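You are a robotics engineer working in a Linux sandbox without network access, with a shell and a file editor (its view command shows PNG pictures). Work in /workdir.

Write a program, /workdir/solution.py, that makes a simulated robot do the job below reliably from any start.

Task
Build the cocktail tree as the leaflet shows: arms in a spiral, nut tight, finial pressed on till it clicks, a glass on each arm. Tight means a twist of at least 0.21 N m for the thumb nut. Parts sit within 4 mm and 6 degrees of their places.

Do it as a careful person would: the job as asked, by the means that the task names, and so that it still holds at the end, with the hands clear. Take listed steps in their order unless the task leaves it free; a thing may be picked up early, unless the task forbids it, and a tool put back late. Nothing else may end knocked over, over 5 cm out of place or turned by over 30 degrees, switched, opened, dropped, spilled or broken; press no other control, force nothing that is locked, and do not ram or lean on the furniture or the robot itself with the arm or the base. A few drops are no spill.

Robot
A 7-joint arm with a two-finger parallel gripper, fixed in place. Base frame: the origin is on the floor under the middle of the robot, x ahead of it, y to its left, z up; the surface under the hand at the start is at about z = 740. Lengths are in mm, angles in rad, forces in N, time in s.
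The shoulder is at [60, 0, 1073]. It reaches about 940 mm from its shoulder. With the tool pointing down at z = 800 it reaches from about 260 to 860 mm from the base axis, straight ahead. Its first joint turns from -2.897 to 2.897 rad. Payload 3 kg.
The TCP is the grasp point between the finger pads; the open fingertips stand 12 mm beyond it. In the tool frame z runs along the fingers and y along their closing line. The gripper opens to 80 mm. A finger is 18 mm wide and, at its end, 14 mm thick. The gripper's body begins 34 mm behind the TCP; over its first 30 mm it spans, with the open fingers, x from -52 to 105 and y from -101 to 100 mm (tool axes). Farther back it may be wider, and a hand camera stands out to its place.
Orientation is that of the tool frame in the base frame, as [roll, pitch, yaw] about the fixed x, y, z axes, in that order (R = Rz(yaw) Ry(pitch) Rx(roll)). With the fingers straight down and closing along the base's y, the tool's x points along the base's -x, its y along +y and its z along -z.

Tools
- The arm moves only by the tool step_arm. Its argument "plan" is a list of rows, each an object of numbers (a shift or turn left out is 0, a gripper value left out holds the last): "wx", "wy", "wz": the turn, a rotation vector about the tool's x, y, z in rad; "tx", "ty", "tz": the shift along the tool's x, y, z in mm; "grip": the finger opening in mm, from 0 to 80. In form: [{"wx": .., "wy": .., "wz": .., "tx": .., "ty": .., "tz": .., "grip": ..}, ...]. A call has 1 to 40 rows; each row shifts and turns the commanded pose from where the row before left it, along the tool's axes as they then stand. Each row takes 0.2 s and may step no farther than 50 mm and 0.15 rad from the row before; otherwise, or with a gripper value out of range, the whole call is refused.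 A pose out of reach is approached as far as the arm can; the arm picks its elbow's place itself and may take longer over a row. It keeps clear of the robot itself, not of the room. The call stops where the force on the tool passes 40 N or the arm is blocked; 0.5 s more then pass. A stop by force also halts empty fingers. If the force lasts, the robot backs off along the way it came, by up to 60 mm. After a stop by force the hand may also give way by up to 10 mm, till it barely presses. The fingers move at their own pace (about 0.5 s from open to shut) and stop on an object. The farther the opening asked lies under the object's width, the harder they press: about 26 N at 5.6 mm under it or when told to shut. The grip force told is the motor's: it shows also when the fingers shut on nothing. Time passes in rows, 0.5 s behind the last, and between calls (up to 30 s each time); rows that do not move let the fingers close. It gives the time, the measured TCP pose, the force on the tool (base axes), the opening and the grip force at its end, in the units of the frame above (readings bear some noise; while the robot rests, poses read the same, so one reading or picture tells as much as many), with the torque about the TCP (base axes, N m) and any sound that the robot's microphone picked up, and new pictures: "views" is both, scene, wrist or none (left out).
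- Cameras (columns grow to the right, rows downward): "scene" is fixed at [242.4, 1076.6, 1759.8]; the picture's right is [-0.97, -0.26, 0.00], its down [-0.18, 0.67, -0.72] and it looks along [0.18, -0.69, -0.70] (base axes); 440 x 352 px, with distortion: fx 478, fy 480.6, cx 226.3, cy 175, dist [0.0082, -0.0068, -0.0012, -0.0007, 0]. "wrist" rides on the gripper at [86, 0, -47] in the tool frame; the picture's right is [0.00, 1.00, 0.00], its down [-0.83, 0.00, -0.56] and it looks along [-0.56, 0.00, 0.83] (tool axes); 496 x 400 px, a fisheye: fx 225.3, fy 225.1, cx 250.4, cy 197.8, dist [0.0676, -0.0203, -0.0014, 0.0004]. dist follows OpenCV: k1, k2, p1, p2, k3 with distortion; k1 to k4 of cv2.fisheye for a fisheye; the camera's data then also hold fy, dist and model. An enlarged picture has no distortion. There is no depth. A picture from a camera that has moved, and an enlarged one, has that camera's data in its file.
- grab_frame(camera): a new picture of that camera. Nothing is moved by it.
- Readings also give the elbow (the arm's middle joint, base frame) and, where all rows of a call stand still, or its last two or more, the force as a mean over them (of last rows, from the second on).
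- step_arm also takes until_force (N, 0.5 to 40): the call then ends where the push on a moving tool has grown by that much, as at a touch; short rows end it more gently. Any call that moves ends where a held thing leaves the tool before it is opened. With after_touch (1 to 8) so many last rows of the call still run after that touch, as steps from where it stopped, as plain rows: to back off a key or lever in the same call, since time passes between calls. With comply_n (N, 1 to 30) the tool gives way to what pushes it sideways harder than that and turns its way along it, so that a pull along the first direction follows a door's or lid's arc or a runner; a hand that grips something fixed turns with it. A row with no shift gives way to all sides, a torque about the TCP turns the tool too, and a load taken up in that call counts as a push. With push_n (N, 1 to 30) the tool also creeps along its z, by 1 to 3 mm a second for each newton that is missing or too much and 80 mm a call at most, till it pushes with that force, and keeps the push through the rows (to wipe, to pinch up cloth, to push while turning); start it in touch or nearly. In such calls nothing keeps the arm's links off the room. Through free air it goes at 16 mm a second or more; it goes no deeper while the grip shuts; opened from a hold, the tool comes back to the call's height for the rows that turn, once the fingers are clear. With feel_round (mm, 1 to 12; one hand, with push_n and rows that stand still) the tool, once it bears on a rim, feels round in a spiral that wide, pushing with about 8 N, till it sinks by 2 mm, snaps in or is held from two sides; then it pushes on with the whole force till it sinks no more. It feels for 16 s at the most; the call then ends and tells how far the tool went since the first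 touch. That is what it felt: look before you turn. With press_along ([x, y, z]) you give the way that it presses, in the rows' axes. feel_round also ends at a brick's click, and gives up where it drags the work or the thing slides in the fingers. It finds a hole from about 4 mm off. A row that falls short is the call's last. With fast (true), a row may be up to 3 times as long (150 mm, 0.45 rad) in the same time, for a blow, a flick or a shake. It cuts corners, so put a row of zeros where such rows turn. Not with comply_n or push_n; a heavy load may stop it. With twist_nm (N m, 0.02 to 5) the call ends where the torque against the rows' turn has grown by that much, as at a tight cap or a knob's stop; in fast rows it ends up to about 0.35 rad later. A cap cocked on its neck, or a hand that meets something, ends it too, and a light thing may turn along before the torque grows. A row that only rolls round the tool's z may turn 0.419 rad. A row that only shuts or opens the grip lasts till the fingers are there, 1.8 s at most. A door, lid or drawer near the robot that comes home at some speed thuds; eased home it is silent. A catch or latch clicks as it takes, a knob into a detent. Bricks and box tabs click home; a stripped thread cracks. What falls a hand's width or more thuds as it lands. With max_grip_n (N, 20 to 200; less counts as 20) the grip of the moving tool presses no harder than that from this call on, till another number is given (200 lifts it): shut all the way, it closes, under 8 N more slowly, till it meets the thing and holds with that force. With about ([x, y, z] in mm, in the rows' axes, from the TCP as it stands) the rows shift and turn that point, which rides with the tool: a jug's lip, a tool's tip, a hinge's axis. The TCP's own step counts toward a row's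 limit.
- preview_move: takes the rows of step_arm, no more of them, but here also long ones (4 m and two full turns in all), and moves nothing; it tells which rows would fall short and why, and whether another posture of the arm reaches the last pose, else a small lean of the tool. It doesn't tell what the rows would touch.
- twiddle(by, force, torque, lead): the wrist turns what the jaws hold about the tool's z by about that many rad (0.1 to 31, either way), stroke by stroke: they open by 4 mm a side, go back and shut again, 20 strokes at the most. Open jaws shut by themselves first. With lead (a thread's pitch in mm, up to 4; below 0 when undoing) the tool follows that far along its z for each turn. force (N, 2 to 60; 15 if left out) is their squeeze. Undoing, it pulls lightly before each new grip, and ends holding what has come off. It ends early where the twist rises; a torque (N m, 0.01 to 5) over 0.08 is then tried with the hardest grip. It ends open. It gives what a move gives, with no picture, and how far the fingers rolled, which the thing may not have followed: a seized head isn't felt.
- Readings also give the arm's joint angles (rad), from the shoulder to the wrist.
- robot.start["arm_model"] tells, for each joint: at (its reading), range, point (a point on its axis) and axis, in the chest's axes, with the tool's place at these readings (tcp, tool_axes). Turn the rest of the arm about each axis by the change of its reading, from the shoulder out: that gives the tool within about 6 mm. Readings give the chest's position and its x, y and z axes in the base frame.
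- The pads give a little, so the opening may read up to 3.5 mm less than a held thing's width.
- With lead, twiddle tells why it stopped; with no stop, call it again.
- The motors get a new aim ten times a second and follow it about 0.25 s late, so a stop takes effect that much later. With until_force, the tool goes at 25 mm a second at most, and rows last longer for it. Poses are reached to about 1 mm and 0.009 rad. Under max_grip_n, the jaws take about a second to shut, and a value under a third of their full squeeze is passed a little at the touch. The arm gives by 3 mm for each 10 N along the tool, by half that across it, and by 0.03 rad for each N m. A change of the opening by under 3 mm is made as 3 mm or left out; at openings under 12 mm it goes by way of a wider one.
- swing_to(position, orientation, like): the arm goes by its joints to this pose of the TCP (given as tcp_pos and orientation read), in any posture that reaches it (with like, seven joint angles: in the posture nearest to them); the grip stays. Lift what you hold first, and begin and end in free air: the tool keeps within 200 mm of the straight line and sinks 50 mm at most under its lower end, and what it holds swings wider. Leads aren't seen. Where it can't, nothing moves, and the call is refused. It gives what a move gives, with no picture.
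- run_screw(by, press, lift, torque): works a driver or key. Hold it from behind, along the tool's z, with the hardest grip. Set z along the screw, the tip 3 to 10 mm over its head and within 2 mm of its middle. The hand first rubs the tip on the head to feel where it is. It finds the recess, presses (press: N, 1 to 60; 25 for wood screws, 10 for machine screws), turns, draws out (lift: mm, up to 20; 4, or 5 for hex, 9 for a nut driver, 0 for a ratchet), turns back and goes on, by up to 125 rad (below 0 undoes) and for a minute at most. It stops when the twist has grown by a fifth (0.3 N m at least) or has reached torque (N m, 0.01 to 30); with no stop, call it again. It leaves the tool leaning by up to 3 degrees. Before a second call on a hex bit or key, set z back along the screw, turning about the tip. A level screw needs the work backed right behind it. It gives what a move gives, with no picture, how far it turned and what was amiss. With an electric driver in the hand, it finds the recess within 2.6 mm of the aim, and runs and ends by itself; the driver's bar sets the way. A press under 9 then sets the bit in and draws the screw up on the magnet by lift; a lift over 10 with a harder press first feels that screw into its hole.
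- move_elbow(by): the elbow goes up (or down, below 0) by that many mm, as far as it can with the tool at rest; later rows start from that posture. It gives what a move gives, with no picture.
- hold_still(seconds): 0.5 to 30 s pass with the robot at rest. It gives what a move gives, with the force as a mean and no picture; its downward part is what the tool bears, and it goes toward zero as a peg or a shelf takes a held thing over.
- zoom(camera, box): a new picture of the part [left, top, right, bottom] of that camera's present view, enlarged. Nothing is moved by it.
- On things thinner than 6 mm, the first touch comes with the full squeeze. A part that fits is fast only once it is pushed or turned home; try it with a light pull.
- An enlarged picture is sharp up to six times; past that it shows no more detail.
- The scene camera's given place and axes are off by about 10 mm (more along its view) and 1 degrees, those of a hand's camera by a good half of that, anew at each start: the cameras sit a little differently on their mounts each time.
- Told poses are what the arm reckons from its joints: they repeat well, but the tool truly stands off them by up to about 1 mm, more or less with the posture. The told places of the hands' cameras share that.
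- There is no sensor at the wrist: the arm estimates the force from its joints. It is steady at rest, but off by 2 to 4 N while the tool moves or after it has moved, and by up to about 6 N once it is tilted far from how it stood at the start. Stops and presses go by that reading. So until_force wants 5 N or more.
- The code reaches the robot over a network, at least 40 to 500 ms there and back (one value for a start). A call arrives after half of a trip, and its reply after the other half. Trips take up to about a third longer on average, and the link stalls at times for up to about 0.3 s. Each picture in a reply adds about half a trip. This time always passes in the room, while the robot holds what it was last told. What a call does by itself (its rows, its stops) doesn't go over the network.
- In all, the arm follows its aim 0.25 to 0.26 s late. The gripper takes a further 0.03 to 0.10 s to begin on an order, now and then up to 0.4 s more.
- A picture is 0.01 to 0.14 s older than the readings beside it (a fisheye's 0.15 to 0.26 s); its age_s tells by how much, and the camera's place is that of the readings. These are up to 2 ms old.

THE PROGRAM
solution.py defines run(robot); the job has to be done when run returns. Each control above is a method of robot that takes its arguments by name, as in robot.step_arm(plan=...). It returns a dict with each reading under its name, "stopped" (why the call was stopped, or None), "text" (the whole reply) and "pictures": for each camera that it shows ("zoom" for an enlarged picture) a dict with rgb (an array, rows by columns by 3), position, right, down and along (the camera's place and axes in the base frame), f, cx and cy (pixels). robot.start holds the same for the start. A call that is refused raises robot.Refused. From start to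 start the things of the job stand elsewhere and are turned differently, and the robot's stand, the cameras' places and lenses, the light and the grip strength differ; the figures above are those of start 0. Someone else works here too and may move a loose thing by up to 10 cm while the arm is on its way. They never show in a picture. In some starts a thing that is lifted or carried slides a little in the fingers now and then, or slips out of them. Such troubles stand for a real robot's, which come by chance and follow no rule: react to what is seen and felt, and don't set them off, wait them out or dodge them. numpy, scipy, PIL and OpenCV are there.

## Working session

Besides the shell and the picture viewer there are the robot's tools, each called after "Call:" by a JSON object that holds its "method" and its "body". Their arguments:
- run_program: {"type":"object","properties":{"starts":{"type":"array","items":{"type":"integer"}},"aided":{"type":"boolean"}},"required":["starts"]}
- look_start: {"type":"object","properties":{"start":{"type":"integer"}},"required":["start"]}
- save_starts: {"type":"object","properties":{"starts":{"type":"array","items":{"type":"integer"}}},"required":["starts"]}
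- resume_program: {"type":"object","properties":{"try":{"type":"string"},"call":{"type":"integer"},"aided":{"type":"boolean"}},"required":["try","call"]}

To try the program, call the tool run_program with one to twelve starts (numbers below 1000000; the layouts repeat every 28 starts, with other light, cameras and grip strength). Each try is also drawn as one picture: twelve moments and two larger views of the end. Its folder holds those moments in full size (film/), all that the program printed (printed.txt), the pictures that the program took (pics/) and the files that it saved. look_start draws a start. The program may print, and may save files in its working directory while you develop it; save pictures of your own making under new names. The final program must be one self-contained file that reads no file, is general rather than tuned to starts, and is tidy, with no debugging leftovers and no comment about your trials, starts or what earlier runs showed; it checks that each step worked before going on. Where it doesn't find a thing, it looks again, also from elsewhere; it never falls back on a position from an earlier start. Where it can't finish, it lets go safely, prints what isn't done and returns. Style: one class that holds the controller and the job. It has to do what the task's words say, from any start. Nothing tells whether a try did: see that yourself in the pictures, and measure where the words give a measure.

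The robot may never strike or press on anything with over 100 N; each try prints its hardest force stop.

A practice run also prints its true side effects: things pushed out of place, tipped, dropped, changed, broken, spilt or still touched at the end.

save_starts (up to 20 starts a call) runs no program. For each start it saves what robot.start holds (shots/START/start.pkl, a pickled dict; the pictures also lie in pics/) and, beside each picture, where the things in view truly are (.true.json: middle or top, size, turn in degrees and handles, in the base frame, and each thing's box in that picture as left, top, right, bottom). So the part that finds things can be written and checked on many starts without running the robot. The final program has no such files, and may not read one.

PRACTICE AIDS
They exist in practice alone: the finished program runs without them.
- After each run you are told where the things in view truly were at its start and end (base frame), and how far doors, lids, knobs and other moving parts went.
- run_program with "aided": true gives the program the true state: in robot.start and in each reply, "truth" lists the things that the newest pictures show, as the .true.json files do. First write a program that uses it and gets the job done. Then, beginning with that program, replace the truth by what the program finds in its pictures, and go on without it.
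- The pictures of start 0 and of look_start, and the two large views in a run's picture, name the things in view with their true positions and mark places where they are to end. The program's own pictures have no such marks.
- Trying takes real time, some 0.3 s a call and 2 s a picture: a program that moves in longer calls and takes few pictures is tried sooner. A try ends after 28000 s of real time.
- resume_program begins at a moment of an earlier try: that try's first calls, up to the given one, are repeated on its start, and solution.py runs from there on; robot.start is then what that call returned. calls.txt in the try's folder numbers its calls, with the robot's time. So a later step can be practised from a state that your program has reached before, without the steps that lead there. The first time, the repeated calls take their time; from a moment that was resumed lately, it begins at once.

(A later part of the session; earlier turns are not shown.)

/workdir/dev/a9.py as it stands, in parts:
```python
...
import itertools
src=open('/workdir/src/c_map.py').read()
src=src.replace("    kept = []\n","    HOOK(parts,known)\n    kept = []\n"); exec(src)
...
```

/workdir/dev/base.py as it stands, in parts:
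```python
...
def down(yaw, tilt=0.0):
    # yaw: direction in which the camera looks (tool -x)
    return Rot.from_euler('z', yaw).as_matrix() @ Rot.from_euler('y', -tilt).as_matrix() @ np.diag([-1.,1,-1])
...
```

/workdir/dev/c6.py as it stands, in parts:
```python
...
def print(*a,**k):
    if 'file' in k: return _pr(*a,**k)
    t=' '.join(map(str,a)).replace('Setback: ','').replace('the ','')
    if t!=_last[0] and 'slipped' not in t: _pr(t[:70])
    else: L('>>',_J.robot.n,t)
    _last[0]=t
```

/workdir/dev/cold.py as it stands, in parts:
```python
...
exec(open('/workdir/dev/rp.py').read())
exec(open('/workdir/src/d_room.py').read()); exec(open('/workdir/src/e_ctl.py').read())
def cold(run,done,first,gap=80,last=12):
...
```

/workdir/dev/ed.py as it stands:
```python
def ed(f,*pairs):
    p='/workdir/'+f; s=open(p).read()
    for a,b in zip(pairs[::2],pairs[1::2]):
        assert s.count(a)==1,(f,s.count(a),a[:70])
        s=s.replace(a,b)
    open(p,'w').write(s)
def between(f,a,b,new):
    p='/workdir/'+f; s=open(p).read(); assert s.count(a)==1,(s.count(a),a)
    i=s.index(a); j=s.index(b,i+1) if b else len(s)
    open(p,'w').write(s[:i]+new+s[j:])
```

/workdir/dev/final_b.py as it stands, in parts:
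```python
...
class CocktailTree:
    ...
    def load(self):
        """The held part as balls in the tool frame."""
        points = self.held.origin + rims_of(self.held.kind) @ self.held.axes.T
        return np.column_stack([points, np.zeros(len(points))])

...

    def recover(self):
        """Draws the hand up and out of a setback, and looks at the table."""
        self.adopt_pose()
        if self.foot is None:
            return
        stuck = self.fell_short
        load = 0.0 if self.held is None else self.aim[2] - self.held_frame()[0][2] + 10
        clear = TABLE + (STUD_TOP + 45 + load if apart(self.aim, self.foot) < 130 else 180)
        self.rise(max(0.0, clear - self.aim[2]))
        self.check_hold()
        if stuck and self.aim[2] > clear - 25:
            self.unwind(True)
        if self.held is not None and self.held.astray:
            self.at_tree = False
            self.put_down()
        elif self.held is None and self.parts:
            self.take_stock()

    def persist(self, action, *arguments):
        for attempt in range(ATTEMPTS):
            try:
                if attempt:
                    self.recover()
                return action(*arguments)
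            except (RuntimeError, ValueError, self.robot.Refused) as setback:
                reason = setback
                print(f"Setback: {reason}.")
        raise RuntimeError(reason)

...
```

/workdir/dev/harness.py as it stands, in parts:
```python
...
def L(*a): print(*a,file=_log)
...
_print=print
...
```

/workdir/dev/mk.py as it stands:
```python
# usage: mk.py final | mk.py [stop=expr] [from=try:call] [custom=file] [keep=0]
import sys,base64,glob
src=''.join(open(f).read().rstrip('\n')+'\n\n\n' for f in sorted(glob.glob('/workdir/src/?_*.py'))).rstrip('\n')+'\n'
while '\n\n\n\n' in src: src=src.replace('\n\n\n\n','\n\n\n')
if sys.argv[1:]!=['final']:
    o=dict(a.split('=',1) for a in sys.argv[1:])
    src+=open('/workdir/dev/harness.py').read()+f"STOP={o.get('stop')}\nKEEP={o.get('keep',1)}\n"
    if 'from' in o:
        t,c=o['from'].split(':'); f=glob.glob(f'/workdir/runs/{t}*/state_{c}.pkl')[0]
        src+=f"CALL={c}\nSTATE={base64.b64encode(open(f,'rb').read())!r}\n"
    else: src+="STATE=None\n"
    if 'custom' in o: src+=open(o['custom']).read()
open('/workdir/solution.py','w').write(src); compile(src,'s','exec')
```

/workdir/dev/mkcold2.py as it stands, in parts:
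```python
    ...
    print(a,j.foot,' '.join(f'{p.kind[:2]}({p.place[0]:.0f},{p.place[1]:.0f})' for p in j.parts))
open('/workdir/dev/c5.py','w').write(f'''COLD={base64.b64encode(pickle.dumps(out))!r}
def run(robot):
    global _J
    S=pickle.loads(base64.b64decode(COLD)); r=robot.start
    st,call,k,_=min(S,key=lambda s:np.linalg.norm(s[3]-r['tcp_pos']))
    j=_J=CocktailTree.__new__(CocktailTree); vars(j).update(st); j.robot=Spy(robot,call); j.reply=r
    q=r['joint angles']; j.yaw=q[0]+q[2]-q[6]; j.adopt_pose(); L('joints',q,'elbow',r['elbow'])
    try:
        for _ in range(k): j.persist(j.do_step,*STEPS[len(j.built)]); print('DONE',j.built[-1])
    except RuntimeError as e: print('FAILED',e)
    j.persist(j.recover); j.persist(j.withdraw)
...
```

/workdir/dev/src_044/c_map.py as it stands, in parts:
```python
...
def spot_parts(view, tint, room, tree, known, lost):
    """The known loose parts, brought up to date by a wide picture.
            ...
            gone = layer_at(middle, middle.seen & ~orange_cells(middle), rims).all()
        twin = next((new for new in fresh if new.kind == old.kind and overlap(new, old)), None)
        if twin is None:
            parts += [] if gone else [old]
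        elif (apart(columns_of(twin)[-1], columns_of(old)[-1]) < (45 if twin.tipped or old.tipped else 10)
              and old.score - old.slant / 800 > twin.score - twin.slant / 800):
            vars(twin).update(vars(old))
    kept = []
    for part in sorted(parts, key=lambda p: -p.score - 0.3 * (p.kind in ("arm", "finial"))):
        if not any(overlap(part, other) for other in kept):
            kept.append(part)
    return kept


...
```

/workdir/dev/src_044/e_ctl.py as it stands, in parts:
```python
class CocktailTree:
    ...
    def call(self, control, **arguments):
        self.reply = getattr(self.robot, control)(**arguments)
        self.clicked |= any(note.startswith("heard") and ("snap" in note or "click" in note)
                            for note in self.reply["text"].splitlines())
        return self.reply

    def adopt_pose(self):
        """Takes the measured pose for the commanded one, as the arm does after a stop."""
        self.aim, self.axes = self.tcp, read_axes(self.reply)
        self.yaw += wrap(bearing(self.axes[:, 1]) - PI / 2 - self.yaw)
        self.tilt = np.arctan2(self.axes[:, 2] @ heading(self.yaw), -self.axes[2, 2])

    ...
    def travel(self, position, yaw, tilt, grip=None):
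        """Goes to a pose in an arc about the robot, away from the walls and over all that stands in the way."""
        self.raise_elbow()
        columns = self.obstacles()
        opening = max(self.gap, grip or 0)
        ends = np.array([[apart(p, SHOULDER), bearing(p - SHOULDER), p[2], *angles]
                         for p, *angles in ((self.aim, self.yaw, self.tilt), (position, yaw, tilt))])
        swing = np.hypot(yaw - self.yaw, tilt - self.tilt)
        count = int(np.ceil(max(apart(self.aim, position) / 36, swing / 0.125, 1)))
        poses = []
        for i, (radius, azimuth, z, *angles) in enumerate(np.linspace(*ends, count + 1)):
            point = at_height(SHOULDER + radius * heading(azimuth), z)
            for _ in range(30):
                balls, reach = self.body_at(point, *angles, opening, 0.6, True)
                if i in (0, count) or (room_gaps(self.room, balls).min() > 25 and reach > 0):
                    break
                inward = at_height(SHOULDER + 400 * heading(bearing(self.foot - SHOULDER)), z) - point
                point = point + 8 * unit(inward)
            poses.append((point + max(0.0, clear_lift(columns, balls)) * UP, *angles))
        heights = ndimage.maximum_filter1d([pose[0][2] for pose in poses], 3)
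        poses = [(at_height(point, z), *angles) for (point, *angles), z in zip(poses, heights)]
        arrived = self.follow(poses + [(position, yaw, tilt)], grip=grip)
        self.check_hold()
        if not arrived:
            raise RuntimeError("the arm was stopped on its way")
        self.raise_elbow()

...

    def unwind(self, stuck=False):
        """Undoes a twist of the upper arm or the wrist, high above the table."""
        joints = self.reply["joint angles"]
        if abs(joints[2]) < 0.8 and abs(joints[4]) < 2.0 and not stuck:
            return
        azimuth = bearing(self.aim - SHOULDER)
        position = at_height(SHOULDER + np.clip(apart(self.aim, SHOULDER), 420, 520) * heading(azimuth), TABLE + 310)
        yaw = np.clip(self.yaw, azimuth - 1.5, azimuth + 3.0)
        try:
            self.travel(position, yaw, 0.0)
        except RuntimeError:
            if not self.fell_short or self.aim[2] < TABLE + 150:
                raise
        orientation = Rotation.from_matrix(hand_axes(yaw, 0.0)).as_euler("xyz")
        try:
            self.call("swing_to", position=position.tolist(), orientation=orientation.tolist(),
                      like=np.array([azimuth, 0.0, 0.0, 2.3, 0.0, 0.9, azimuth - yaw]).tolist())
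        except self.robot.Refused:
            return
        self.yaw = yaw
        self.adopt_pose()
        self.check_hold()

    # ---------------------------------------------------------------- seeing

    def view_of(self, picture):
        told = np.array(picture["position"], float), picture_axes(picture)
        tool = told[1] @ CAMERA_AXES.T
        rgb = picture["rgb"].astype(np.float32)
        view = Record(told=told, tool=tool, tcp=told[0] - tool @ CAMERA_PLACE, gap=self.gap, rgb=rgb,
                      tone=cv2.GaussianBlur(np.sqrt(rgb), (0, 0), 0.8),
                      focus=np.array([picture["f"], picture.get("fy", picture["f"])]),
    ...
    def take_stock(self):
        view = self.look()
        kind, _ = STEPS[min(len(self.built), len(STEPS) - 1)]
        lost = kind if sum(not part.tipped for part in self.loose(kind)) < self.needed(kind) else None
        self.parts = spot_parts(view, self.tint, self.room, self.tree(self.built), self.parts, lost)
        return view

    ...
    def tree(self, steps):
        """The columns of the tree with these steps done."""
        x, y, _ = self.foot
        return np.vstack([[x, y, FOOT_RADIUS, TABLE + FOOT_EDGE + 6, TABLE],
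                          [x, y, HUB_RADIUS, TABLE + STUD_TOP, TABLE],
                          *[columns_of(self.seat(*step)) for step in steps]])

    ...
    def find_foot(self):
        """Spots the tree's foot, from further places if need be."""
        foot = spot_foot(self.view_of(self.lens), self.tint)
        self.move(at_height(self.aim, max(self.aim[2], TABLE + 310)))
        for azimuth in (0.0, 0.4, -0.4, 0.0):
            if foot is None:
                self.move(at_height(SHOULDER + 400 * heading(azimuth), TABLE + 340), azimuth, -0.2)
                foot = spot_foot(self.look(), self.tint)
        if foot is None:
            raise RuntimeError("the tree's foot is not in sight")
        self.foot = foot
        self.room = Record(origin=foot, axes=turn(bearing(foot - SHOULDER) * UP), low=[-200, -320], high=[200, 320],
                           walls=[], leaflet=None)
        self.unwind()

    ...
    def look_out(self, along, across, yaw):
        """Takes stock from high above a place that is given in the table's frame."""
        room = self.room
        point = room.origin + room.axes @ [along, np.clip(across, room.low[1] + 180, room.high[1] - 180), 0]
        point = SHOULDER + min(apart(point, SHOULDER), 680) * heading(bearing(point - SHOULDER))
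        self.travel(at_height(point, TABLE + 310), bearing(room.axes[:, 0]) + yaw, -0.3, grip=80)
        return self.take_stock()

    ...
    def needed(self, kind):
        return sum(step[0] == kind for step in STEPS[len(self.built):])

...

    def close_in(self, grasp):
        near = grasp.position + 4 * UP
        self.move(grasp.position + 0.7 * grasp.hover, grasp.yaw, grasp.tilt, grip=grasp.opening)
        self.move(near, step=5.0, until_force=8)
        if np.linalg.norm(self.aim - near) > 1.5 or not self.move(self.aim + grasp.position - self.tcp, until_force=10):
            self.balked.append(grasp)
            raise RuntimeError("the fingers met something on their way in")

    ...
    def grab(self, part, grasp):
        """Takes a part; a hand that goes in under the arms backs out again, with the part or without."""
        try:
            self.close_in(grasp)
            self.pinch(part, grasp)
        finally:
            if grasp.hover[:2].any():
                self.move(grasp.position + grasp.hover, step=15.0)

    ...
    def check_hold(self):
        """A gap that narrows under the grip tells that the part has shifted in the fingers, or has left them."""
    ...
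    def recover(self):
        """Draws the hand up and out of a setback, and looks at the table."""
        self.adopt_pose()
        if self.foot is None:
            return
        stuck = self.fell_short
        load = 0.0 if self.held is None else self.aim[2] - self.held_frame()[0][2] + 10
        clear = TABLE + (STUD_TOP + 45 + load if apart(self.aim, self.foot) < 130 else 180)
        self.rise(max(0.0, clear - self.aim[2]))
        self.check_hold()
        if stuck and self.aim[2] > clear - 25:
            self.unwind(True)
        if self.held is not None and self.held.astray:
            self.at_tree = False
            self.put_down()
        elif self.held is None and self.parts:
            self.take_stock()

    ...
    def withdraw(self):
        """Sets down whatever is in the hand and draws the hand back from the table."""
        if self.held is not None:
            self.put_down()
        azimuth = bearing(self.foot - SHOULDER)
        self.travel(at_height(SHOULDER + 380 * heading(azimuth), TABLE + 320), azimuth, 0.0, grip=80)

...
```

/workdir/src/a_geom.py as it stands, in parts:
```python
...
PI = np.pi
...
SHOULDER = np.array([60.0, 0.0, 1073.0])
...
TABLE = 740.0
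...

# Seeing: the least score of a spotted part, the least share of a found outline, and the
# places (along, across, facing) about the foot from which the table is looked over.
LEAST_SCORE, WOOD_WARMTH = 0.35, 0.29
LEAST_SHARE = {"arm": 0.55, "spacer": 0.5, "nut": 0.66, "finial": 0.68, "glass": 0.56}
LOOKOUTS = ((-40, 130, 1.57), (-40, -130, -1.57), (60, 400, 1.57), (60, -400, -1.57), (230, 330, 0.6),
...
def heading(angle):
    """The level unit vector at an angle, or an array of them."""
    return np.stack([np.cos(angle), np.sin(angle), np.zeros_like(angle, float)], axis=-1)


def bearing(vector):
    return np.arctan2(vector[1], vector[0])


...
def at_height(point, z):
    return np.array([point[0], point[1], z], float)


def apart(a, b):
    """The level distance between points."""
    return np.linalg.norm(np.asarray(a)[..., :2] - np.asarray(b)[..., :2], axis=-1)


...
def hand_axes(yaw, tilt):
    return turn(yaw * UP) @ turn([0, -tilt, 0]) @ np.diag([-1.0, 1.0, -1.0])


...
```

```bash
tail -n +2 /tmp/bash_jobs.1000/ee88b1e57902/stdout | sed 's/_start/_/'
```

```text
033_2 114 glass 0.80old s60 spacer 0.39new s136 d3 []
033_2 114 glass 0.69old s44 spacer 0.37new s229 d19 []
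033_0 344 glass 0.87old s236 spacer 0.64new s193 d15 []
033_0 344 glass 0.81old s155 spacer 0.69new s147 d4 []
033_0 437 glass 0.67old s84 spacer 0.35new s267 d5 []
033_3 19 glass 0.82new s130 spacer 0.36old s213 d3 []
033_3 371 glass 0.82old s73 spacer 0.54new s252 d30 []
033_4 19 glass 0.49new s56 arm 0.78new s29 d85 []
033_4 19 glass 0.46new s118 arm 0.85new s132 d84 []
033_4 21 glass 0.53new s157 spacer 0.63old s324 d13 []
033_4 23 glass 0.54new s66 arm 0.83new s56 d86 []
033_0 493 glass 0.81old s62 spacer 0.37new s200 d1 []
033_4 27 glass 0.62new s192 arm 0.84new s145 d65 []
033_4 27 glass 0.40new s111 arm 0.83new s45 d73 []
033_4 83 glass 0.51old s455 spacer 0.42new s215 d18 []
033_4 274 glass 0.51new s215 arm 0.84new s129 d72 []
033_0 570 glass 0.73old s47 spacer 0.64new s218 d26 []
033_0 648 glass 0.79new s357 finial 1.00new s70 d35 []
033_0 658 glass 0.64new s106 spacer 0.54old s382 d19 []
033_5 23 glass 0.83old s105 spacer 0.56new s244 d21 []
033_5 80 glass 0.70old s88 spacer 0.53new s277 d28 []
033_5 369 glass 0.89old s180 spacer 0.71new s270 d29 []
033_5 380 glass 0.73old s27 spacer 0.69new s228 d9 []
033_5 390 glass 0.80old s93 spacer 0.44new s441 d26 []
033_1 172 glass 0.67old s41 spacer 0.54new s250 d21 []
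033_1 435 glass 0.88old s167 spacer 0.46new s221 d25 []
033_1 486 glass 0.85new s105 spacer 0.49old s242 d18 []
033_6 21 glass 0.75new s101 spacer 0.69old s278 d8 []
033_6 21 glass 0.71old s92 spacer 0.71new s280 d11 []
033_6 223 glass 0.62old s84 spacer 0.59new s171 d13 []
033_10 19 glass 0.49new s160 arm 0.85new s126 d73 []
033_6 325 glass 0.84old s135 spacer 0.55new s497 d29 []
033_10 21 glass 0.61old s70 spacer 0.57new s219 d2 []
033_10 177 glass 0.83old s35 spacer 0.37new s216 d9 []
033_10 278 glass 0.94old s223 spacer 0.35new s164 d11 []
033_10 346 glass 0.81old s103 spacer 0.42new s277 d15 []
033_6 379 glass 0.77old s11 nut 0.45new s316 d8 []
033_6 402 glass 0.91old s206 spacer 0.67new s239 d27 []
033_10 362 glass 0.85old s142 spacer 0.59new s374 d20 []
033_6 418 glass 0.89old s138 spacer 0.40new s221 d3 []
033_7 15 glass 0.59new s128 arm 0.85new s190 d95 []
033_7 19 glass 0.64new s82 arm 0.83new s95 d86 []
033_7 114 glass 0.74old s100 spacer 0.35new s247 d11 []
033_7 158 glass 0.87old s194 spacer 0.49new s277 d28 []
033_7 158 glass 0.75old s205 spacer 0.47new s263 d28 []
033_7 272 glass 0.88old s173 spacer 0.39new s248 d23 []
033_7 328 glass 0.77old s42 spacer 0.38new s211 d9 []
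033_8 21 glass 0.78new s107 spacer 0.61old s322 d12 []
033_8 21 glass 0.79old s82 spacer 0.47new s293 d8 []
033_8 212 glass 0.70old s111 spacer 0.52new s165 d7 []
033_8 320 glass 0.85old s140 spacer 0.67new s302 d20 []
033_8 375 glass 0.89old s132 spacer 0.39new s252 d20 []
033_8 451 glass 0.47new s127 spacer 0.78old s160 d7 []
033_8 461 glass 0.40new s297 spacer 0.78old s160 d7 []
033_9 21 glass 0.83new s174 spacer 0.39old s397 d20 []
033_9 57 glass 0.80old s186 spacer 0.37new s186 d11 []
033_9 57 glass 0.66old s101 spacer 0.47new s184 d12 []
033_9 87 glass 0.83old s167 finial 0.98new s249 d17 []
033_11 23 glass 0.54new s154 arm 0.56old s331 d87 []
033_11 25 glass 0.78old s286 spacer 0.36new s272 d8 []
033_11 27 glass 0.74new s150 arm 0.87old s173 d85 []
033_11 27 glass 0.49old s57 arm 0.64new s230 d83 []
033_11 144 glass 0.79old s144 spacer 0.68new s259 d26 []
033_11 243 glass 0.74old s37 spacer 0.70new s240 d21 []
033_11 320 glass 0.85old s178 spacer 0.55new s373 d18 []
033_9 687 glass 0.56new s64 spacer 0.60old s174 d11 []
033_9 687 glass 0.83old s99 spacer 0.77new s163 d7 []
033_9 885 glass 0.72old s202 spacer 0.39new s284 d11 []
033_9 989 glass 0.78new s132 spacer 0.39old s392 d7 []
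033_9 1019 glass 0.82old s202 spacer 0.59new s286 d11 []
```

```bash
cd /workdir && cat > dev/e1.py <<'E'
exec(open('/workdir/dev/ed.py').read())
ed('src/c_map.py','''    for part in sorted(parts, key=lambda p: -p.score - 0.3 * (p.kind in ("arm", "finial"))):
''','''    for part in sorted(parts, key=lambda p: p.slant / 800 - p.score - PRECEDENCE[p.kind]):
''')
ed('src/a_geom.py','''# Seeing: the least score of a spotted part, the least share of a found outline, and the
# places (along, across, facing) about the foot from which the table is looked over.
LEAST_SCORE, WOOD_WARMTH = 0.35, 0.29
''','''# Seeing: the least score of a spotted part, a kind's lead where two are spotted in one place, the least share
# of a found outline, and the places (along, across, facing) about the foot from which the table is looked over.
LEAST_SCORE, WOOD_WARMTH = 0.35, 0.29
PRECEDENCE = {"arm": 0.8, "glass": 0.35, "finial": 0.2, "nut": 0.0, "spacer": 0.0}
''')
ed('src/e_ctl.py','''        self.parts = spot_parts(view, self.tint, self.room, self.tree(self.built), self.parts, lost)
''','''        for part in self.parts:
            part.score *= self.needed(part.kind) > 0
        self.parts = spot_parts(view, self.tint, self.room, self.tree(self.built), self.parts, lost)
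''','''    def close_in(self, grasp):
''','''    def close_in(self, part, grasp):
''','''            self.balked.append(grasp)
''','''            self.doubted += [part] * any(apart(other.position, grasp.position) < 15 for other in self.balked)
            self.balked.append(grasp)
''','''            self.close_in(grasp)
            self.pinch''','''            self.close_in(part, grasp)
            self.pinch''','''        self.close_in(grasp)
        offset''','''        self.close_in(arm, grasp)
        offset''','''        if stuck and self.aim[2] > clear - 25:
            self.unwind(True)
''','''        if self.aim[2] > clear - 25 and (stuck or self.held is not None):
            self.unwind(stuck)
''')
between('src/e_ctl.py','    def unwind(self, stuck=False):','    # ---------------------------------------------------------------- seeing','''    def unwind(self, stuck=False):
        """Undoes a twist of the upper arm or the wrist, high above the table: close by, else over its middle."""
        joints = self.reply["joint angles"]
        if abs(joints[2]) < 0.8 and abs(joints[4]) < 2.0 and not stuck:
            return
        here, middle = bearing(self.aim - SHOULDER), bearing(self.foot - SHOULDER)
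        for radius, azimuth, yaw in (
                (np.clip(apart(self.aim, SHOULDER), 420, 520), here, np.clip(self.yaw, here - 1.5, here + 3.0)),
                (540, middle, middle + PI / 4)):
            position = at_height(SHOULDER + radius * heading(azimuth), TABLE + 310)
            try:
                self.travel(position, yaw, 0.0)
            except RuntimeError:
                if not self.fell_short or self.aim[2] < TABLE + 150:
                    raise
            orientation = Rotation.from_matrix(hand_axes(yaw, 0.0)).as_euler("xyz")
            try:
                self.call("swing_to", position=position.tolist(), orientation=orientation.tolist(),
                          like=np.array([azimuth, 0.0, 0.0, 2.3, 0.0, 0.9, azimuth - yaw]).tolist())
            except self.robot.Refused:
                continue
            self.yaw = yaw
            self.adopt_pose()
            return self.check_hold()

''')
E
python3 dev/e1.py && python3 dev/mkcold2.py 044_start2813:497:18:-165.5 && python3 - <<'E'
s=open('/workdir/dev/c5.py').read()
s=s.replace("    try:\n        for _ in range(k)","""    j.parts=[]; o=np.array([0,0,46.]); A=hand_axes(0,0.38).T
    j.held=Record(kind='glass',angle=0.,width=45.1,grasp=Record(opening=68,tilt=.38,spare=False),tipped=0,astray=False,origin=-A@o,axes=A)
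    L(r['text']); j.unwind(True); L('joints',j.reply['joint angles'])
    try:
        for _ in range(k)""")
open('/workdir/dev/c5.py','w').write(s+"ATTEMPTS=4\n")
E
python3 dev/mk.py custom=dev/c5.py
```

```text
044_start2813:497:18:-165.5 [473.1   11.02 740.  ] gl(388,-387) gl(440,-157) gl(193,-362) gl(567,-267)
```

Call:
{"method": "resume_program", "body": {"try": "044_start2813", "call": 497}}

```text
start 2813: the program ran to its end; ended at 1183 s after 70 calls; force stops 0; side effects: none; picture: runs/047_start2813/film.png
truly, at the start (base frame, mm): tree arm middle [549.0, 509.0, 746.0], turned 9.0 degrees; banded shooter glass middle [219.0, -282.0, 768.0], turned -177.0 degrees; tree spacer middle [289.0, -246.0, 747.0], turned 44.0 degrees; tree arm middle [452.0, 370.0, 746.0], turned -138.0 degrees; banded shooter glass middle [440.0, -159.0, 768.0], turned -113.0 degrees; tree spacer middle [293.0, 25.0, 747.0], turned -82.0 degrees; tree arm middle [343.0, 202.0, 746.0], turned -42.0 degrees; banded shooter glass middle [570.0, -268.0, 768.0], turned 109.0 degrees; tree spacer middle [394.0, -496.0, 747.0], turned -40.0 degrees; tree arm middle [692.0, 446.0, 746.0], turned -169.0 degrees; banded shooter glass middle [388.0, -387.0, 768.0], turned -132.0 degrees; tree spacer middle [303.0, -352.0, 747.0], turned -141.0 degrees; tree arm middle [505.0, 245.0, 746.0], turned -10.0 degrees; banded shooter glass middle [506.0, -200.0, 768.0], turned -120.0 degrees; tree spacer middle [190.0, -223.0, 747.0], turned 35.0 degrees; tree arm middle [607.0, 178.0, 746.0], turned 31.0 degrees
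truly, at the end (base frame, mm): tree arm middle [438.0, 47.0, 905.0], turned 134.0 degrees; banded shooter glass middle [410.0, 77.0, 931.0], turned -73.0 degrees; tree spacer middle [473.0, 11.0, 789.0], turned 29.0 degrees; tree arm middle [522.0, 24.0, 854.0], turned 14.0 degrees; banded shooter glass middle [385.0, -13.0, 801.0], turned -159.0 degrees; tree arm middle [460.0, -38.0, 802.0], turned -105.0 degrees; banded shooter glass middle [536.0, -54.0, 853.0], turned 138.0 degrees; tree spacer middle [473.0, 11.0, 867.0], turned 81.0 degrees; tree arm middle [487.0, 59.0, 880.0], turned 74.0 degrees; banded shooter glass middle [498.0, 97.0, 905.0], turned 33.0 degrees; tree arm middle [508.0, -25.0, 828.0], turned -46.0 degrees; banded shooter glass middle [449.0, -76.0, 827.0], turned -135.0 degrees; tree spacer middle [473.0, 11.0, 893.0], turned 124.0 degrees; tree arm middle [424.0, -2.0, 776.0], turned -165.0 degrees; banded shooter glass middle [560.0, 33.0, 879.0], turned 13.0 degrees; thumb nut middle [473.0, 11.0, 918.0], turned 160.0 degrees
511 Setback: the glass caught on the cup's rim.
525 Setback: the hand met something at the tree.
541 Setback: the glass caught on the cup's rim.
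559 DONE ('glass', 5)
```

```bash
cd /workdir; grep -v "^   fit" runs/047_start2813/log.txt | sed 's/F\[[^]]*\] Mz[-0-9.]* //; s/approached as far as the arm can//' | cut -c1-260
```

```text
joints [2.635, 0.463, -2.461, 2.499, 0.33, 1.038, 0.733] elbow [12.0, 86.0, 1383.9]
time_s: 1051.0
tcp_pos: [471.0, 88.8, 1049.1]
orientation: [-3.14, 0.0, 2.356]
ft_force: [0.5, 1.8, -3.0]
moment: [-0.44, 0.11, 0.19]
finger_gap: 45.9
grip_force: 26.1
joint angles: [2.635, 0.463, -2.461, 2.499, 0.33, 1.038, 0.733]
elbow: [12.0, 86.0, 1383.9]
out of reach, : row 1
chest position: [-0.1, 0.2, 1073.0]
chest axes: [[1.0, 0.0, -0.0001], [0.0, 1.0, -0.0002], [0.0001, 0.0002, 1.0]]
498 t1052 travel<unwind<_run_code p[470.9, 88.8, 1050.7] g45.9 e100 q[-2.4  0.3  0.7]  
REFUSED swing_to it found no way there; nothing moved
499 t1057 travel<unwind<_run_code p[599.3, 14.4, 1050.7] g45.9 e1 q[-2.2  0.  -0.8]  
500 t1061 unwind<_run_code<_run_module_as_main p[599.3, 14.6, 1050.2] g45.9 e1 q[-2.2  0.  -0.8]  
joints [2.244, 0.003, -2.218, 2.128, 0.002, 1.019, -0.784]
== 500 do_step ('glass', 5) 26:41
501 t1067 travel<fit_glass<_p p[410.0, 74.2, 1010.5] g45.9 e318 q[-1.9  1.2  0.2]  
502 t1068 raise_elbow<travel<fit_glass p[410.2, 74.1, 1010.5] g45.9 e318 q[-1.9  1.2  0.2]  ['out of reach, : row 1']
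505 t1071 raise_elbow<travel<fit_glass p[410.2, 74.1, 1010.5] g45.9 e318 q[-1.9  1.2  0.2]  ['out of reach, : row 1']
506 t1072 travel<fit_glass<_p p[410.2, 76.2, 1010.4] g45.9 e317 q[-1.9  1.2  0.3]  
507 t1073 raise_elbow<travel<fit_glass p[410.2, 76.2, 1010.4] g45.9 e317 q[-1.9  1.2  0.3]  ['out of reach, : row 1']
508 t1076 settle<align<fit_glass p[410.8, 76.2, 961.8] g45.9 e317 q[-1.7  1.4  0.2]  
509 t1077 settle<align<fit_glass p[410.8, 76.1, 961.9] g45.9 e317 q[-1.7  1.4  0.2]  
510 t1078 settle<align<fit_glass p[409.7, 75.6, 961.6] g45.9 e317 q[-1.7  1.4  0.2]  
511 t1079 lower_to<sink<fit_glass p[409.7, 75.8, 959.4] g45.9 e317 q[-1.7  1.4  0.2]  ["out of reach, : row 2 (row 2: the arm would meet the robot's body; short by 5.0 mm and 0.0 rad)"]
>> 511 Setback: the glass caught on the cup's rim.
512 t1080 rise<recover<_p p[409.5, 75.9, 1040.5] g45.9 e314 q[-2.   1.1  0.3]  
513 t1082 raise_elbow<travel<unwind p[409.7, 75.8, 1040.5] g45.9 e314 q[-2.   1.1  0.3]  ['out of reach, : row 1']
514 t1084 travel<unwind<recover p[470.6, 88.9, 1049.7] g45.9 e275 q[-2.   1.   0.2]  
515 t1086 raise_elbow<travel<unwind p[470.7, 88.8, 1049.5] g45.9 e93 q[-2.5  0.3  0.7]  ['out of reach, : row 1']
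REFUSED swing_to it found no way there; nothing moved
516 t1090 travel<unwind<recover p[599.4, 14.6, 1049.6] g45.9 e-0 q[-2.3  0.  -0.8]  
517 t1095 unwind<recover<_p p[599.7, 13.8, 1050.1] g45.9 e1 q[-2.3  0.  -0.8]  
518 t1101 travel<fit_glass<_p p[410.8, 74.8, 1010.6] g45.9 e318 q[-1.9  1.2  0.2]  
519 t1102 raise_elbow<travel<fit_glass p[410.9, 74.8, 1010.6] g45.9 e318 q[-1.9  1.2  0.2]  ['out of reach, : row 1']
522 t1104 raise_elbow<travel<fit_glass p[410.9, 74.8, 1010.6] g45.9 e318 q[-1.9  1.2  0.2]  ['out of reach, : row 1']
523 t1105 travel<fit_glass<_p p[410.0, 76.7, 1010.0] g45.9 e319 q[-1.9  1.2  0.3]  
524 t1107 raise_elbow<travel<fit_glass p[410.1, 76.7, 1010.1] g45.9 e319 q[-1.9  1.2  0.3]  ['out of reach, : row 1']
525 t1109 settle<align<fit_glass p[410.5, 75.8, 967.8] g45.9 e318 q[-1.8  1.3  0.3]  ["out of reach, : row 2 (row 2: the arm would meet the robot's body; short by 6.0 mm and 0.0 rad)"]
>> 525 Setback: the hand met something at the tree.
526 t1110 rise<recover<_p p[410.1, 75.3, 1040.9] g45.9 e315 q[-2.   1.1  0.3]  
527 t1112 raise_elbow<travel<unwind p[409.9, 75.5, 1040.8] g45.9 e316 q[-2.   1.1  0.3]  ['out of reach, : row 1']
528 t1114 travel<unwind<recover p[470.9, 88.8, 1049.5] g45.9 e278 q[-2.   1.   0.2]  
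529 t1116 raise_elbow<travel<unwind p[470.3, 89.2, 1049.8] g45.9 e80 q[-2.5  0.3  0.8]  ['out of reach, : row 1']
REFUSED swing_to it found no way there; nothing moved
530 t1120 travel<unwind<recover p[599.8, 14.2, 1049.7] g45.9 e1 q[-2.2  0.  -0.8]  
531 t1124 unwind<recover<_p p[599.7, 14.4, 1050.2] g45.9 e2 q[-2.2  0.  -0.8]  
532 t1130 travel<fit_glass<_p p[410.8, 75.5, 1011.0] g45.9 e318 q[-1.9  1.2  0.3]  
533 t1132 raise_elbow<travel<fit_glass p[410.9, 75.5, 1010.9] g45.9 e317 q[-1.9  1.2  0.3]  ['out of reach, : row 1']
536 t1134 raise_elbow<travel<fit_glass p[410.9, 75.5, 1010.8] g45.9 e317 q[-1.9  1.2  0.3]  ['out of reach, : row 1']
537 t1135 travel<fit_glass<_p p[410.7, 76.7, 1009.4] g45.9 e317 q[-1.9  1.2  0.3]  
538 t1136 raise_elbow<travel<fit_glass p[410.7, 76.7, 1009.5] g45.9 e317 q[-1.9  1.2  0.3]  ['out of reach, : row 1']
539 t1139 settle<align<fit_glass p[410.4, 75.0, 962.8] g45.9 e317 q[-1.7  1.4  0.2]  
540 t1140 settle<align<fit_glass p[410.2, 75.8, 961.7] g45.9 e317 q[-1.7  1.4  0.2]  
541 t1142 lower_to<sink<fit_glass p[410.2, 75.7, 957.8] g45.9 e317 q[-1.7  1.4  0.2]  ["out of reach, : row 2 (row 2: the arm would meet the robot's body; short by 3.0 mm and 0.0 rad)"]
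>> 541 Setback: the glass caught on the cup's rim.
542 t1143 rise<recover<_p p[410.0, 76.4, 1039.7] g45.9 e313 q[-2.   1.1  0.3]  
543 t1144 raise_elbow<travel<unwind p[409.9, 76.4, 1039.6] g45.9 e313 q[-2.   1.1  0.3]  ['out of reach, : row 1']
544 t1146 travel<unwind<recover p[471.0, 88.0, 1050.2] g45.9 e283 q[-2.   1.   0.2]  
545 t1148 raise_elbow<travel<unwind p[470.7, 87.9, 1050.2] g45.9 e87 q[-2.5  0.3  0.8]  ['out of reach, : row 1']
REFUSED swing_to it found no way there; nothing moved
546 t1152 travel<unwind<recover p[599.5, 14.3, 1050.2] g45.9 e1 q[-2.3  0.  -0.8]  
547 t1157 unwind<recover<_p p[599.2, 14.5, 1050.7] g45.9 e2 q[-2.3  0.  -0.8]  
548 t1163 travel<fit_glass<_p p[411.1, 74.2, 1009.2] g45.9 e316 q[-1.9  1.2  0.2]  
549 t1164 raise_elbow<travel<fit_glass p[410.9, 74.2, 1009.1] g45.9 e316 q[-1.9  1.2  0.2]  ['out of reach, : row 1']
552 t1166 raise_elbow<travel<fit_glass p[410.9, 74.2, 1009.1] g45.9 e316 q[-1.9  1.2  0.2]  ['out of reach, : row 1']
553 t1168 travel<fit_glass<_p p[410.7, 76.1, 1009.8] g45.9 e317 q[-1.9  1.2  0.3]  
554 t1169 raise_elbow<travel<fit_glass p[410.7, 76.1, 1009.8] g45.9 e317 q[-1.9  1.2  0.3]  ['out of reach, : row 1']
555 t1172 settle<align<fit_glass p[410.1, 75.7, 962.3] g45.9 e318 q[-1.7  1.4  0.2]  
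556 t1173 lower_to<sink<fit_glass p[410.3, 75.5, 951.6] g45.9 e315 q[-1.7  1.4  0.2]  ["out of reach, : row 4 (row 4: the arm would meet the robot's body; short by 4.0 mm and 0.0 rad)"]
557 t1175 set_grip<release<let_go p[410.4, 75.6, 951.6] g61.8 e317 q[-1.7  1.4  0.2]  
558 t1176 rise<let_go<fit_glass p[410.2, 75.8, 1011.9] g61.8 e317 q[-1.9  1.1  0.3]  
>> 559 DONE ('glass', 5)
== 559 recover () 28:11
560 t1177 rise<recover<_p p[410.0, 75.8, 1011.7] g61.8 e317 q[-1.9  1.1  0.3]  
== 560 withdraw () 28:11
561 t1178 raise_elbow<travel<withdraw p[410.0, 75.8, 1011.7] g61.8 e317 q[-1.9  1.1  0.3]  ['out of reach, : row 1']
562 t1181 travel<withdraw<_p p[440.4, 10.5, 1060.1] g79.9 e248 q[-2.2  0.8 -0.7]  
563 t1183 raise_elbow<travel<withdraw p[440.4, 10.2, 1060.1] g79.9 e81 q[-2.7  0.3 -0.2]  ['out of reach, : row 1']
```

```bash
cd /workdir && cat > dev/a3.py <<'E'
import glob,re,collections
ok=0; mx=collections.Counter()
for f in sorted(glob.glob('/workdir/runs/0[1-4]*/log.txt')):
    prev=None; top=0
    for l in open(f):
        if l.startswith('REFUSED swing'): print(f[14:26],'refused',prev[1],prev[2])
        m=re.match(r'(\d+) t(\d+) (\S+) p(\[.*?\]).* e(-?\d+) q\[(.*?)\]',l)
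        if not m: continue
        q=[float(x) for x in m[6].split()]; top=max(top,abs(q[0]))
        if m[3].startswith('unwind') and prev:
            if abs(prev[1][0])>1.4 or abs(q[0])>0.3: print(f[14:26],m[1],prev[1],'e',prev[3],'->',q,m[4],int(m[2])-prev[0],'s')
            else: ok+=1
        prev=(int(m[2]),q,m[4],m[5])
    mx[round(top*2)/2]+=1
print(ok,sorted(mx.items()))
E
python3 dev/a3.py | cut -c1-150 | tail -50; python3 - <<'E'
import pickle
s=pickle.load(open('/workdir/shots/0/start.pkl','rb'))
for j in s['arm_model']['joints'] if 'joints' in s['arm_model'] else [s['arm_model']]: print(j)
E
```

```text
023_start1/l 187 [2.3, -0.1, -2.9] e -22 -> [0.0, 0.0, -3.0] [430.4, 365.7, 1050.3] 4 s
023_start13/ 393 [2.6, -0.2, 1.5] e -64 -> [0.0, 0.0, 1.3] [400.8, 245.3, 1050.2] 6 s
033_start6/l refused [-2.5, 0.3, 1.1] [210.8, -393.6, 1049.8]
047_start281 refused [-2.4, 0.3, 0.7] [470.9, 88.8, 1050.7]
047_start281 500 [-2.2, 0.0, -0.8] e 1 -> [-2.2, 0.0, -0.8] [599.3, 14.6, 1050.2] 4 s
047_start281 refused [-2.5, 0.3, 0.7] [470.7, 88.8, 1049.5]
047_start281 517 [-2.3, 0.0, -0.8] e -0 -> [-2.3, 0.0, -0.8] [599.7, 13.8, 1050.1] 5 s
047_start281 refused [-2.5, 0.3, 0.8] [470.3, 89.2, 1049.8]
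047_start281 531 [-2.2, 0.0, -0.8] e 1 -> [-2.2, 0.0, -0.8] [599.7, 14.4, 1050.2] 4 s
047_start281 refused [-2.5, 0.3, 0.8] [470.7, 87.9, 1050.2]
047_start281 547 [-2.3, 0.0, -0.8] e 1 -> [-2.3, 0.0, -0.8] [599.2, 14.5, 1050.7] 5 s
44 [(0.0, 5), (0.5, 5), (1.0, 21), (1.5, 11), (2.0, 11), (2.5, 13), (3.0, 7)]
{'at': [0.11362, -0.15464, -0.24155, 2.29371, -0.04346, 1.00095, -0.10018], 'range': [[-2.86234, 2.86234], [-1.72788, 1.72788], [-2.86234, 2.86234], [0.10472, 3.03687], [-2.86234, 2.86234], [-0.57596, 3.12414], [-3.64774, 2.07694]], 'point': [[60.0, 0.0, 0.0], [60.0, 0.0, 0.0], [11.6, -5.5, 312.2], [92.5, -16.2, 324.6], [457.7, -57.0, 186.0], [457.7, -57.0, 186.0], [545.0, -65.8, 78.8]], 'axis': [[0.0, 0.0, 1.0], [-0.1133, 0.9936, 0.0], [-0.1531, -0.0175, 0.9881], [0.1248, 0.9915, 0.0369], [0.8364, -0.0851, -0.5414], [0.1015, 0.9948, 0.0003], [-0.0023, 0.0005, -1.0]], 'slides': [False, False, False, False, False, False, False], 'tcp': [544.8, -65.8, -21.2], 'tool_axes': [[-1.0, 0.0014, 0.0023], [0.0014, 1.0, 0.0005], [-0.0023, 0.0005, -1.0]]}
```

```bash
cd /workdir && python3 - <<'E'
s=open('/workdir/dev/c5.py').read()
i=s.index("    L(r['text'])")
s=s[:i]+'''
    def swing(radius,az,yaw,like,z=310):
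        p=at_height(SHOULDER+radius*heading(az),TABLE+z)
        try: j.call('swing_to',position=p.tolist(),orientation=Rotation.from_matrix(hand_axes(yaw,0.)).as_euler('xyz').tolist(),like=[float(x) for x in like])
        except robot.Refused: return 'refused'
        j.yaw=yaw; j.adopt_pose(); return np.round(j.reply['joint angles'],2)
    az=.2; yaw=az+PI/4
    for radius,q1 in ((440,0),(470,0),(500,0),(520,0),(535,0),(545,0),(560,0),(590,0),(540,-.3),(540,.3),(420,-.4)):
        j.travel(at_height(SHOULDER+radius*heading(az),TABLE+310),yaw,0.)
        a=np.round(j.reply['joint angles'][:3],2)
        _print(radius,q1,a,'->',swing(radius,az,yaw,[az,q1,0,2.3,0,.9,az-yaw]))
        if abs(j.reply['joint angles'][2])<1.5:
            _print('   back',swing(500,az,yaw,[az+2.5,.15,-2.5,2.3,0,.9,az-yaw]))
'''
open('/workdir/dev/c9.py','w').write(s)
E
python3 dev/mk.py custom=dev/c9.py
```

```text
(no output)
```

Call:
{"method": "resume_program", "body": {"try": "044_start2813", "call": 497}}

```text
start 2813: the program ran to its end; ended at 1097 s after 27 calls; force stops 0; side effects: ct glass0 is still touched; picture: runs/048_start2813/film.png
truly, at the start (base frame, mm): tree arm middle [549.0, 509.0, 746.0], turned 9.0 degrees; banded shooter glass middle [219.0, -282.0, 768.0], turned -177.0 degrees; tree spacer middle [289.0, -246.0, 747.0], turned 44.0 degrees; tree arm middle [452.0, 370.0, 746.0], turned -138.0 degrees; banded shooter glass middle [440.0, -159.0, 768.0], turned -113.0 degrees; tree spacer middle [293.0, 25.0, 747.0], turned -82.0 degrees; tree arm middle [343.0, 202.0, 746.0], turned -42.0 degrees; banded shooter glass middle [570.0, -268.0, 768.0], turned 109.0 degrees; tree spacer middle [394.0, -496.0, 747.0], turned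 -40.0 degrees; tree arm middle [692.0, 446.0, 746.0], turned -169.0 degrees; banded shooter glass middle [388.0, -387.0, 768.0], turned -132.0 degrees; tree spacer middle [303.0, -352.0, 747.0], turned -141.0 degrees; tree arm middle [505.0, 245.0, 746.0], turned -10.0 degrees; banded shooter glass middle [506.0, -200.0, 768.0], turned -120.0 degrees; tree spacer middle [190.0, -223.0, 747.0], turned 35.0 degrees; tree arm middle [607.0, 178.0, 746.0], turned 31.0 degrees
truly, at the end (base frame, mm): tree arm middle [438.0, 47.0, 905.0], turned 134.0 degrees; banded shooter glass middle [468.0, 79.0, 1033.0], turned 28.0 degrees; tree spacer middle [473.0, 11.0, 789.0], turned 29.0 degrees; tree arm middle [522.0, 24.0, 854.0], turned 14.0 degrees; banded shooter glass middle [385.0, -13.0, 801.0], turned -159.0 degrees; tree arm middle [460.0, -38.0, 802.0], turned -105.0 degrees; banded shooter glass middle [536.0, -54.0, 853.0], turned 138.0 degrees; tree spacer middle [473.0, 11.0, 867.0], turned 81.0 degrees; tree arm middle [487.0, 59.0, 880.0], turned 74.0 degrees; banded shooter glass middle [498.0, 97.0, 905.0], turned 33.0 degrees; tree arm middle [508.0, -25.0, 828.0], turned -46.0 degrees; banded shooter glass middle [449.0, -76.0, 827.0], turned -135.0 degrees; tree arm middle [424.0, -2.0, 776.0], turned -165.0 degrees; banded shooter glass middle [560.0, 33.0, 879.0], turned 13.0 degrees; thumb nut middle [473.0, 11.0, 918.0], turned 160.0 degrees; peach finial middle [473.0, 11.0, 951.0], turned -110.0 degrees
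440 0 [ 2.44  0.46 -2.3 ] -> refused
470 0 [ 2.37  0.35 -2.22] -> refused
500 0 [ 2.28  0.23 -2.13] -> refused
520 0 [ 2.23  0.13 -2.06] -> refused
535 0 [ 2.2   0.04 -2.01] -> [ 0.42 -0.02 -0.22  2.14 -0.    1.02 -0.78]
   back refused
545 0 [ 0.42  0.01 -0.22] -> [ 0.42  0.01 -0.22  2.11  0.    1.01 -0.79]
   back refused
560 0 [ 0.42  0.06 -0.22] -> [ 0.42  0.06 -0.22  2.05  0.01  1.03 -0.8 ]
   back refused
590 0 [ 0.41  0.14 -0.22] -> [ 0.29  0.14 -0.09  1.94  0.02  1.05 -0.8 ]
   back [ 2.56  0.16 -2.38  2.26  0.13  1.   -0.88]
540 -0.3 [ 2.51  0.01 -2.32] -> [ 2.51  0.   -2.31  2.13  0.    1.01 -0.79]
540 0.3 [ 2.51  0.   -2.31] -> [ 2.51  0.   -2.31  2.13  0.    1.01 -0.79]
420 -0.4 [ 2.62  0.47 -2.46] -> refused
```

```bash
cd /workdir && cat > dev/e1.py <<'E'
exec(open('/workdir/dev/ed.py').read())
between('src/e_ctl.py','    def unwind(self, stuck=False):','    # ---------------------------------------------------------------- seeing','''    def unwind(self, stuck=False):
        """Undoes a twist of the upper arm or the wrist by a swing high above the table.

        A shoulder that has turned right round comes back only while the upper arm swings from behind it to the front.
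        """
        here, middle = bearing(self.aim - SHOULDER), bearing(self.foot - SHOULDER)
        close_by = round_robot(np.clip(apart(self.aim, SHOULDER), 420, 520), here, TABLE + 310)
        inner, outer = (round_robot(radius, middle, TABLE + 350) for radius in (510, 595))
        for start, end, yaw in ((close_by, close_by, np.clip(self.yaw, here - 1.5, here + 3.0)),
                                (inner, outer, middle + PI / 4)):
            joints = self.reply["joint angles"]
            if abs(joints[2]) < 0.8 and abs(joints[4]) < 2.0 and not stuck:
                return
            try:
                self.travel(start, yaw, 0.0)
            except RuntimeError:
                if not self.fell_short or self.aim[2] < TABLE + 150:
                    raise
            azimuth, orientation = bearing(end - SHOULDER), Rotation.from_matrix(hand_axes(yaw, 0.0)).as_euler("xyz")
            try:
                self.call("swing_to", position=end.tolist(), orientation=orientation.tolist(),
                          like=np.array([azimuth, 0.0, 0.0, 2.3, 0.0, 0.9, azimuth - yaw]).tolist())
            except self.robot.Refused:
                continue
            self.yaw, stuck = yaw, False
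            self.adopt_pose()
            self.check_hold()

''')
ed('src/a_geom.py','''def apart(a, b):''','''def round_robot(radius, azimuth, z):
    """The point at a level distance and a bearing from the shoulder, and at a height."""
    return at_height(SHOULDER + radius * heading(azimuth), z)


def apart(a, b):''')
ed('src/e_ctl.py','at_height(SHOULDER + radius * heading(azimuth), z)','round_robot(radius, azimuth, z)',
'at_height(SHOULDER + 400 * heading(bearing(self.foot - SHOULDER)), z)','round_robot(400, bearing(self.foot - SHOULDER), z)',
'at_height(SHOULDER + 400 * heading(azimuth), TABLE + 340)','round_robot(400, azimuth, TABLE + 340)',
'at_height(SHOULDER + 380 * heading(azimuth), TABLE + 320)','round_robot(380, azimuth, TABLE + 320)',
'''        point = SHOULDER + min(apart(point, SHOULDER), 680) * heading(bearing(point - SHOULDER))
        self.travel(at_height(point, TABLE + 310), bearing''','''        point = round_robot(min(apart(point, SHOULDER), 680), bearing(point - SHOULDER), TABLE + 310)
        self.travel(point, bearing''')
E
python3 dev/e1.py; python3 dev/mk.py custom=dev/c5.py
```

```text
(no output)
```

Call:
{"method": "resume_program", "body": {"try": "044_start2813", "call": 497}}

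```text
start 2813: the program ran to its end; ended at 1082 s after 17 calls; force stops 0; side effects: none; picture: runs/049_start2813/film.png
truly, at the start (base frame, mm): tree arm middle [549.0, 509.0, 746.0], turned 9.0 degrees; banded shooter glass middle [219.0, -282.0, 768.0], turned -177.0 degrees; tree spacer middle [289.0, -246.0, 747.0], turned 44.0 degrees; tree arm middle [452.0, 370.0, 746.0], turned -138.0 degrees; banded shooter glass middle [440.0, -159.0, 768.0], turned -113.0 degrees; tree spacer middle [293.0, 25.0, 747.0], turned -82.0 degrees; tree arm middle [343.0, 202.0, 746.0], turned -42.0 degrees; banded shooter glass middle [570.0, -268.0, 768.0], turned 109.0 degrees; tree spacer middle [394.0, -496.0, 747.0], turned -40.0 degrees; tree arm middle [692.0, 446.0, 746.0], turned -169.0 degrees; banded shooter glass middle [388.0, -387.0, 768.0], turned -132.0 degrees; tree spacer middle [303.0, -352.0, 747.0], turned -141.0 degrees; tree arm middle [505.0, 245.0, 746.0], turned -10.0 degrees; banded shooter glass middle [506.0, -200.0, 768.0], turned -120.0 degrees; tree spacer middle [190.0, -223.0, 747.0], turned 35.0 degrees; tree arm middle [607.0, 178.0, 746.0], turned 31.0 degrees
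truly, at the end (base frame, mm): tree arm middle [438.0, 47.0, 905.0], turned 134.0 degrees; banded shooter glass middle [410.0, 75.0, 931.0], turned -73.0 degrees; tree spacer middle [473.0, 11.0, 789.0], turned 29.0 degrees; tree arm middle [522.0, 24.0, 854.0], turned 14.0 degrees; banded shooter glass middle [385.0, -13.0, 801.0], turned -159.0 degrees; tree arm middle [460.0, -38.0, 802.0], turned -105.0 degrees; banded shooter glass middle [536.0, -54.0, 853.0], turned 138.0 degrees; tree spacer middle [473.0, 11.0, 867.0], turned 81.0 degrees; tree arm middle [487.0, 59.0, 880.0], turned 74.0 degrees; banded shooter glass middle [498.0, 97.0, 905.0], turned 33.0 degrees; tree arm middle [508.0, -25.0, 828.0], turned -46.0 degrees; banded shooter glass middle [449.0, -76.0, 827.0], turned -135.0 degrees; tree spacer middle [473.0, 11.0, 893.0], turned 124.0 degrees; tree arm middle [424.0, -2.0, 776.0], turned -165.0 degrees; banded shooter glass middle [560.0, 33.0, 879.0], turned 13.0 degrees; thumb nut middle [473.0, 11.0, 918.0], turned 160.0 degrees
511 DONE ('glass', 5)
```

```bash
cd /workdir; grep -v "^   fit" runs/049_start2813/log.txt | sed 's/F\[[^]]*\] Mz[-0-9.]* //; s/approached as far as the arm can//' | tail -n +14 | cut -c1-160
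```

```text
498 t1052 travel<unwind<_run_code p[470.9, 88.8, 1050.7] g45.9 e100 q[-2.4  0.3  0.7]  
REFUSED swing_to it found no way there; nothing moved
499 t1057 travel<unwind<_run_code p[569.9, 13.7, 1090.6] g45.9 e42 q[-2.3  0.2 -0.9]  
500 t1062 unwind<_run_code<_run_module_as_main p[654.6, 16.1, 1089.9] g45.9 e2 q[-0.1  0.  -0.8]  
joints [0.086, 0.127, -0.061, 1.859, 0.009, 1.154, -0.796]
== 500 do_step ('glass', 5) 31:33
501 t1066 travel<fit_glass<_p p[410.4, 76.2, 1010.8] g45.9 e82 q[ 0.5 -0.1  1.1]  
504 t1068 travel<fit_glass<_p p[410.3, 76.9, 1010.7] g45.9 e82 q[ 0.5 -0.1  1.1]  
505 t1071 settle<align<fit_glass p[411.1, 76.8, 963.0] g45.9 e82 q[ 0.6 -0.1  1.2]  
506 t1072 settle<align<fit_glass p[410.0, 76.2, 961.7] g45.9 e81 q[ 0.6 -0.1  1.2]  
507 t1073 settle<align<fit_glass p[410.7, 75.4, 961.6] g45.9 e81 q[ 0.6 -0.1  1.2]  
508 t1075 lower_to<sink<fit_glass p[410.8, 75.2, 948.5] g45.9 e81 q[ 0.6 -0.1  1.2] stopped in row 4: the force on the tool changed by as much as was asked; the
509 t1076 set_grip<release<let_go p[410.8, 75.2, 948.4] g61.8 e81 q[ 0.6 -0.1  1.2]  
510 t1077 rise<let_go<fit_glass p[410.0, 75.5, 1008.9] g61.8 e80 q[ 0.5 -0.1  1.1]  
>> 511 DONE ('glass', 5)
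== 511 recover () 31:50
512 t1079 rise<recover<_p p[410.2, 75.5, 1008.5] g61.8 e81 q[ 0.5 -0.1  1.1]  
== 512 withdraw () 31:51
513 t1081 travel<withdraw<_p p[440.9, 10.1, 1059.7] g79.9 e-9 q[-0.1 -0.   0. ]  
```

```bash
cd /workdir && cat > dev/e1.py <<'E'
exec(open('/workdir/dev/ed.py').read())
ed('src/e_ctl.py','''    def recover(self):
        """Draws the hand up and out of a setback, and looks at the table."""
''','''    def recover(self, afresh=False):
        """Draws the hand up and out of a setback, and looks at the table; afresh, it sets its part down."""
''','''        if self.held is not None and self.held.astray:
            self.at_tree = False''','''        if self.held is not None and (self.held.astray or afresh):
            self.at_tree = False''','''                    self.recover()
''','''                    self.recover(afresh=attempt % 4 == 0)
''','except (RuntimeError, ValueError, self.robot.Refused) as setback','except (RuntimeError, ValueError, cv2.error, self.robot.Refused) as setback')
E
python3 dev/e1.py; python3 dev/mk.py final && python3 dev/lint.py && awk 'length>120' solution.py; cp solution.py dev/final_c.py; diff dev/final_b.py solution.py | grep -c '^[<>]'
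```

```text
unused top ['run']
unused methods ['__init__', 'fit_arm', 'fit_spacer', 'fit_nut', 'fit_finial', 'fit_glass']
unused attrs set()
unused fields []
unused local fit_spacer {'_seat'}
undefined self set()
1799 lines
109
```

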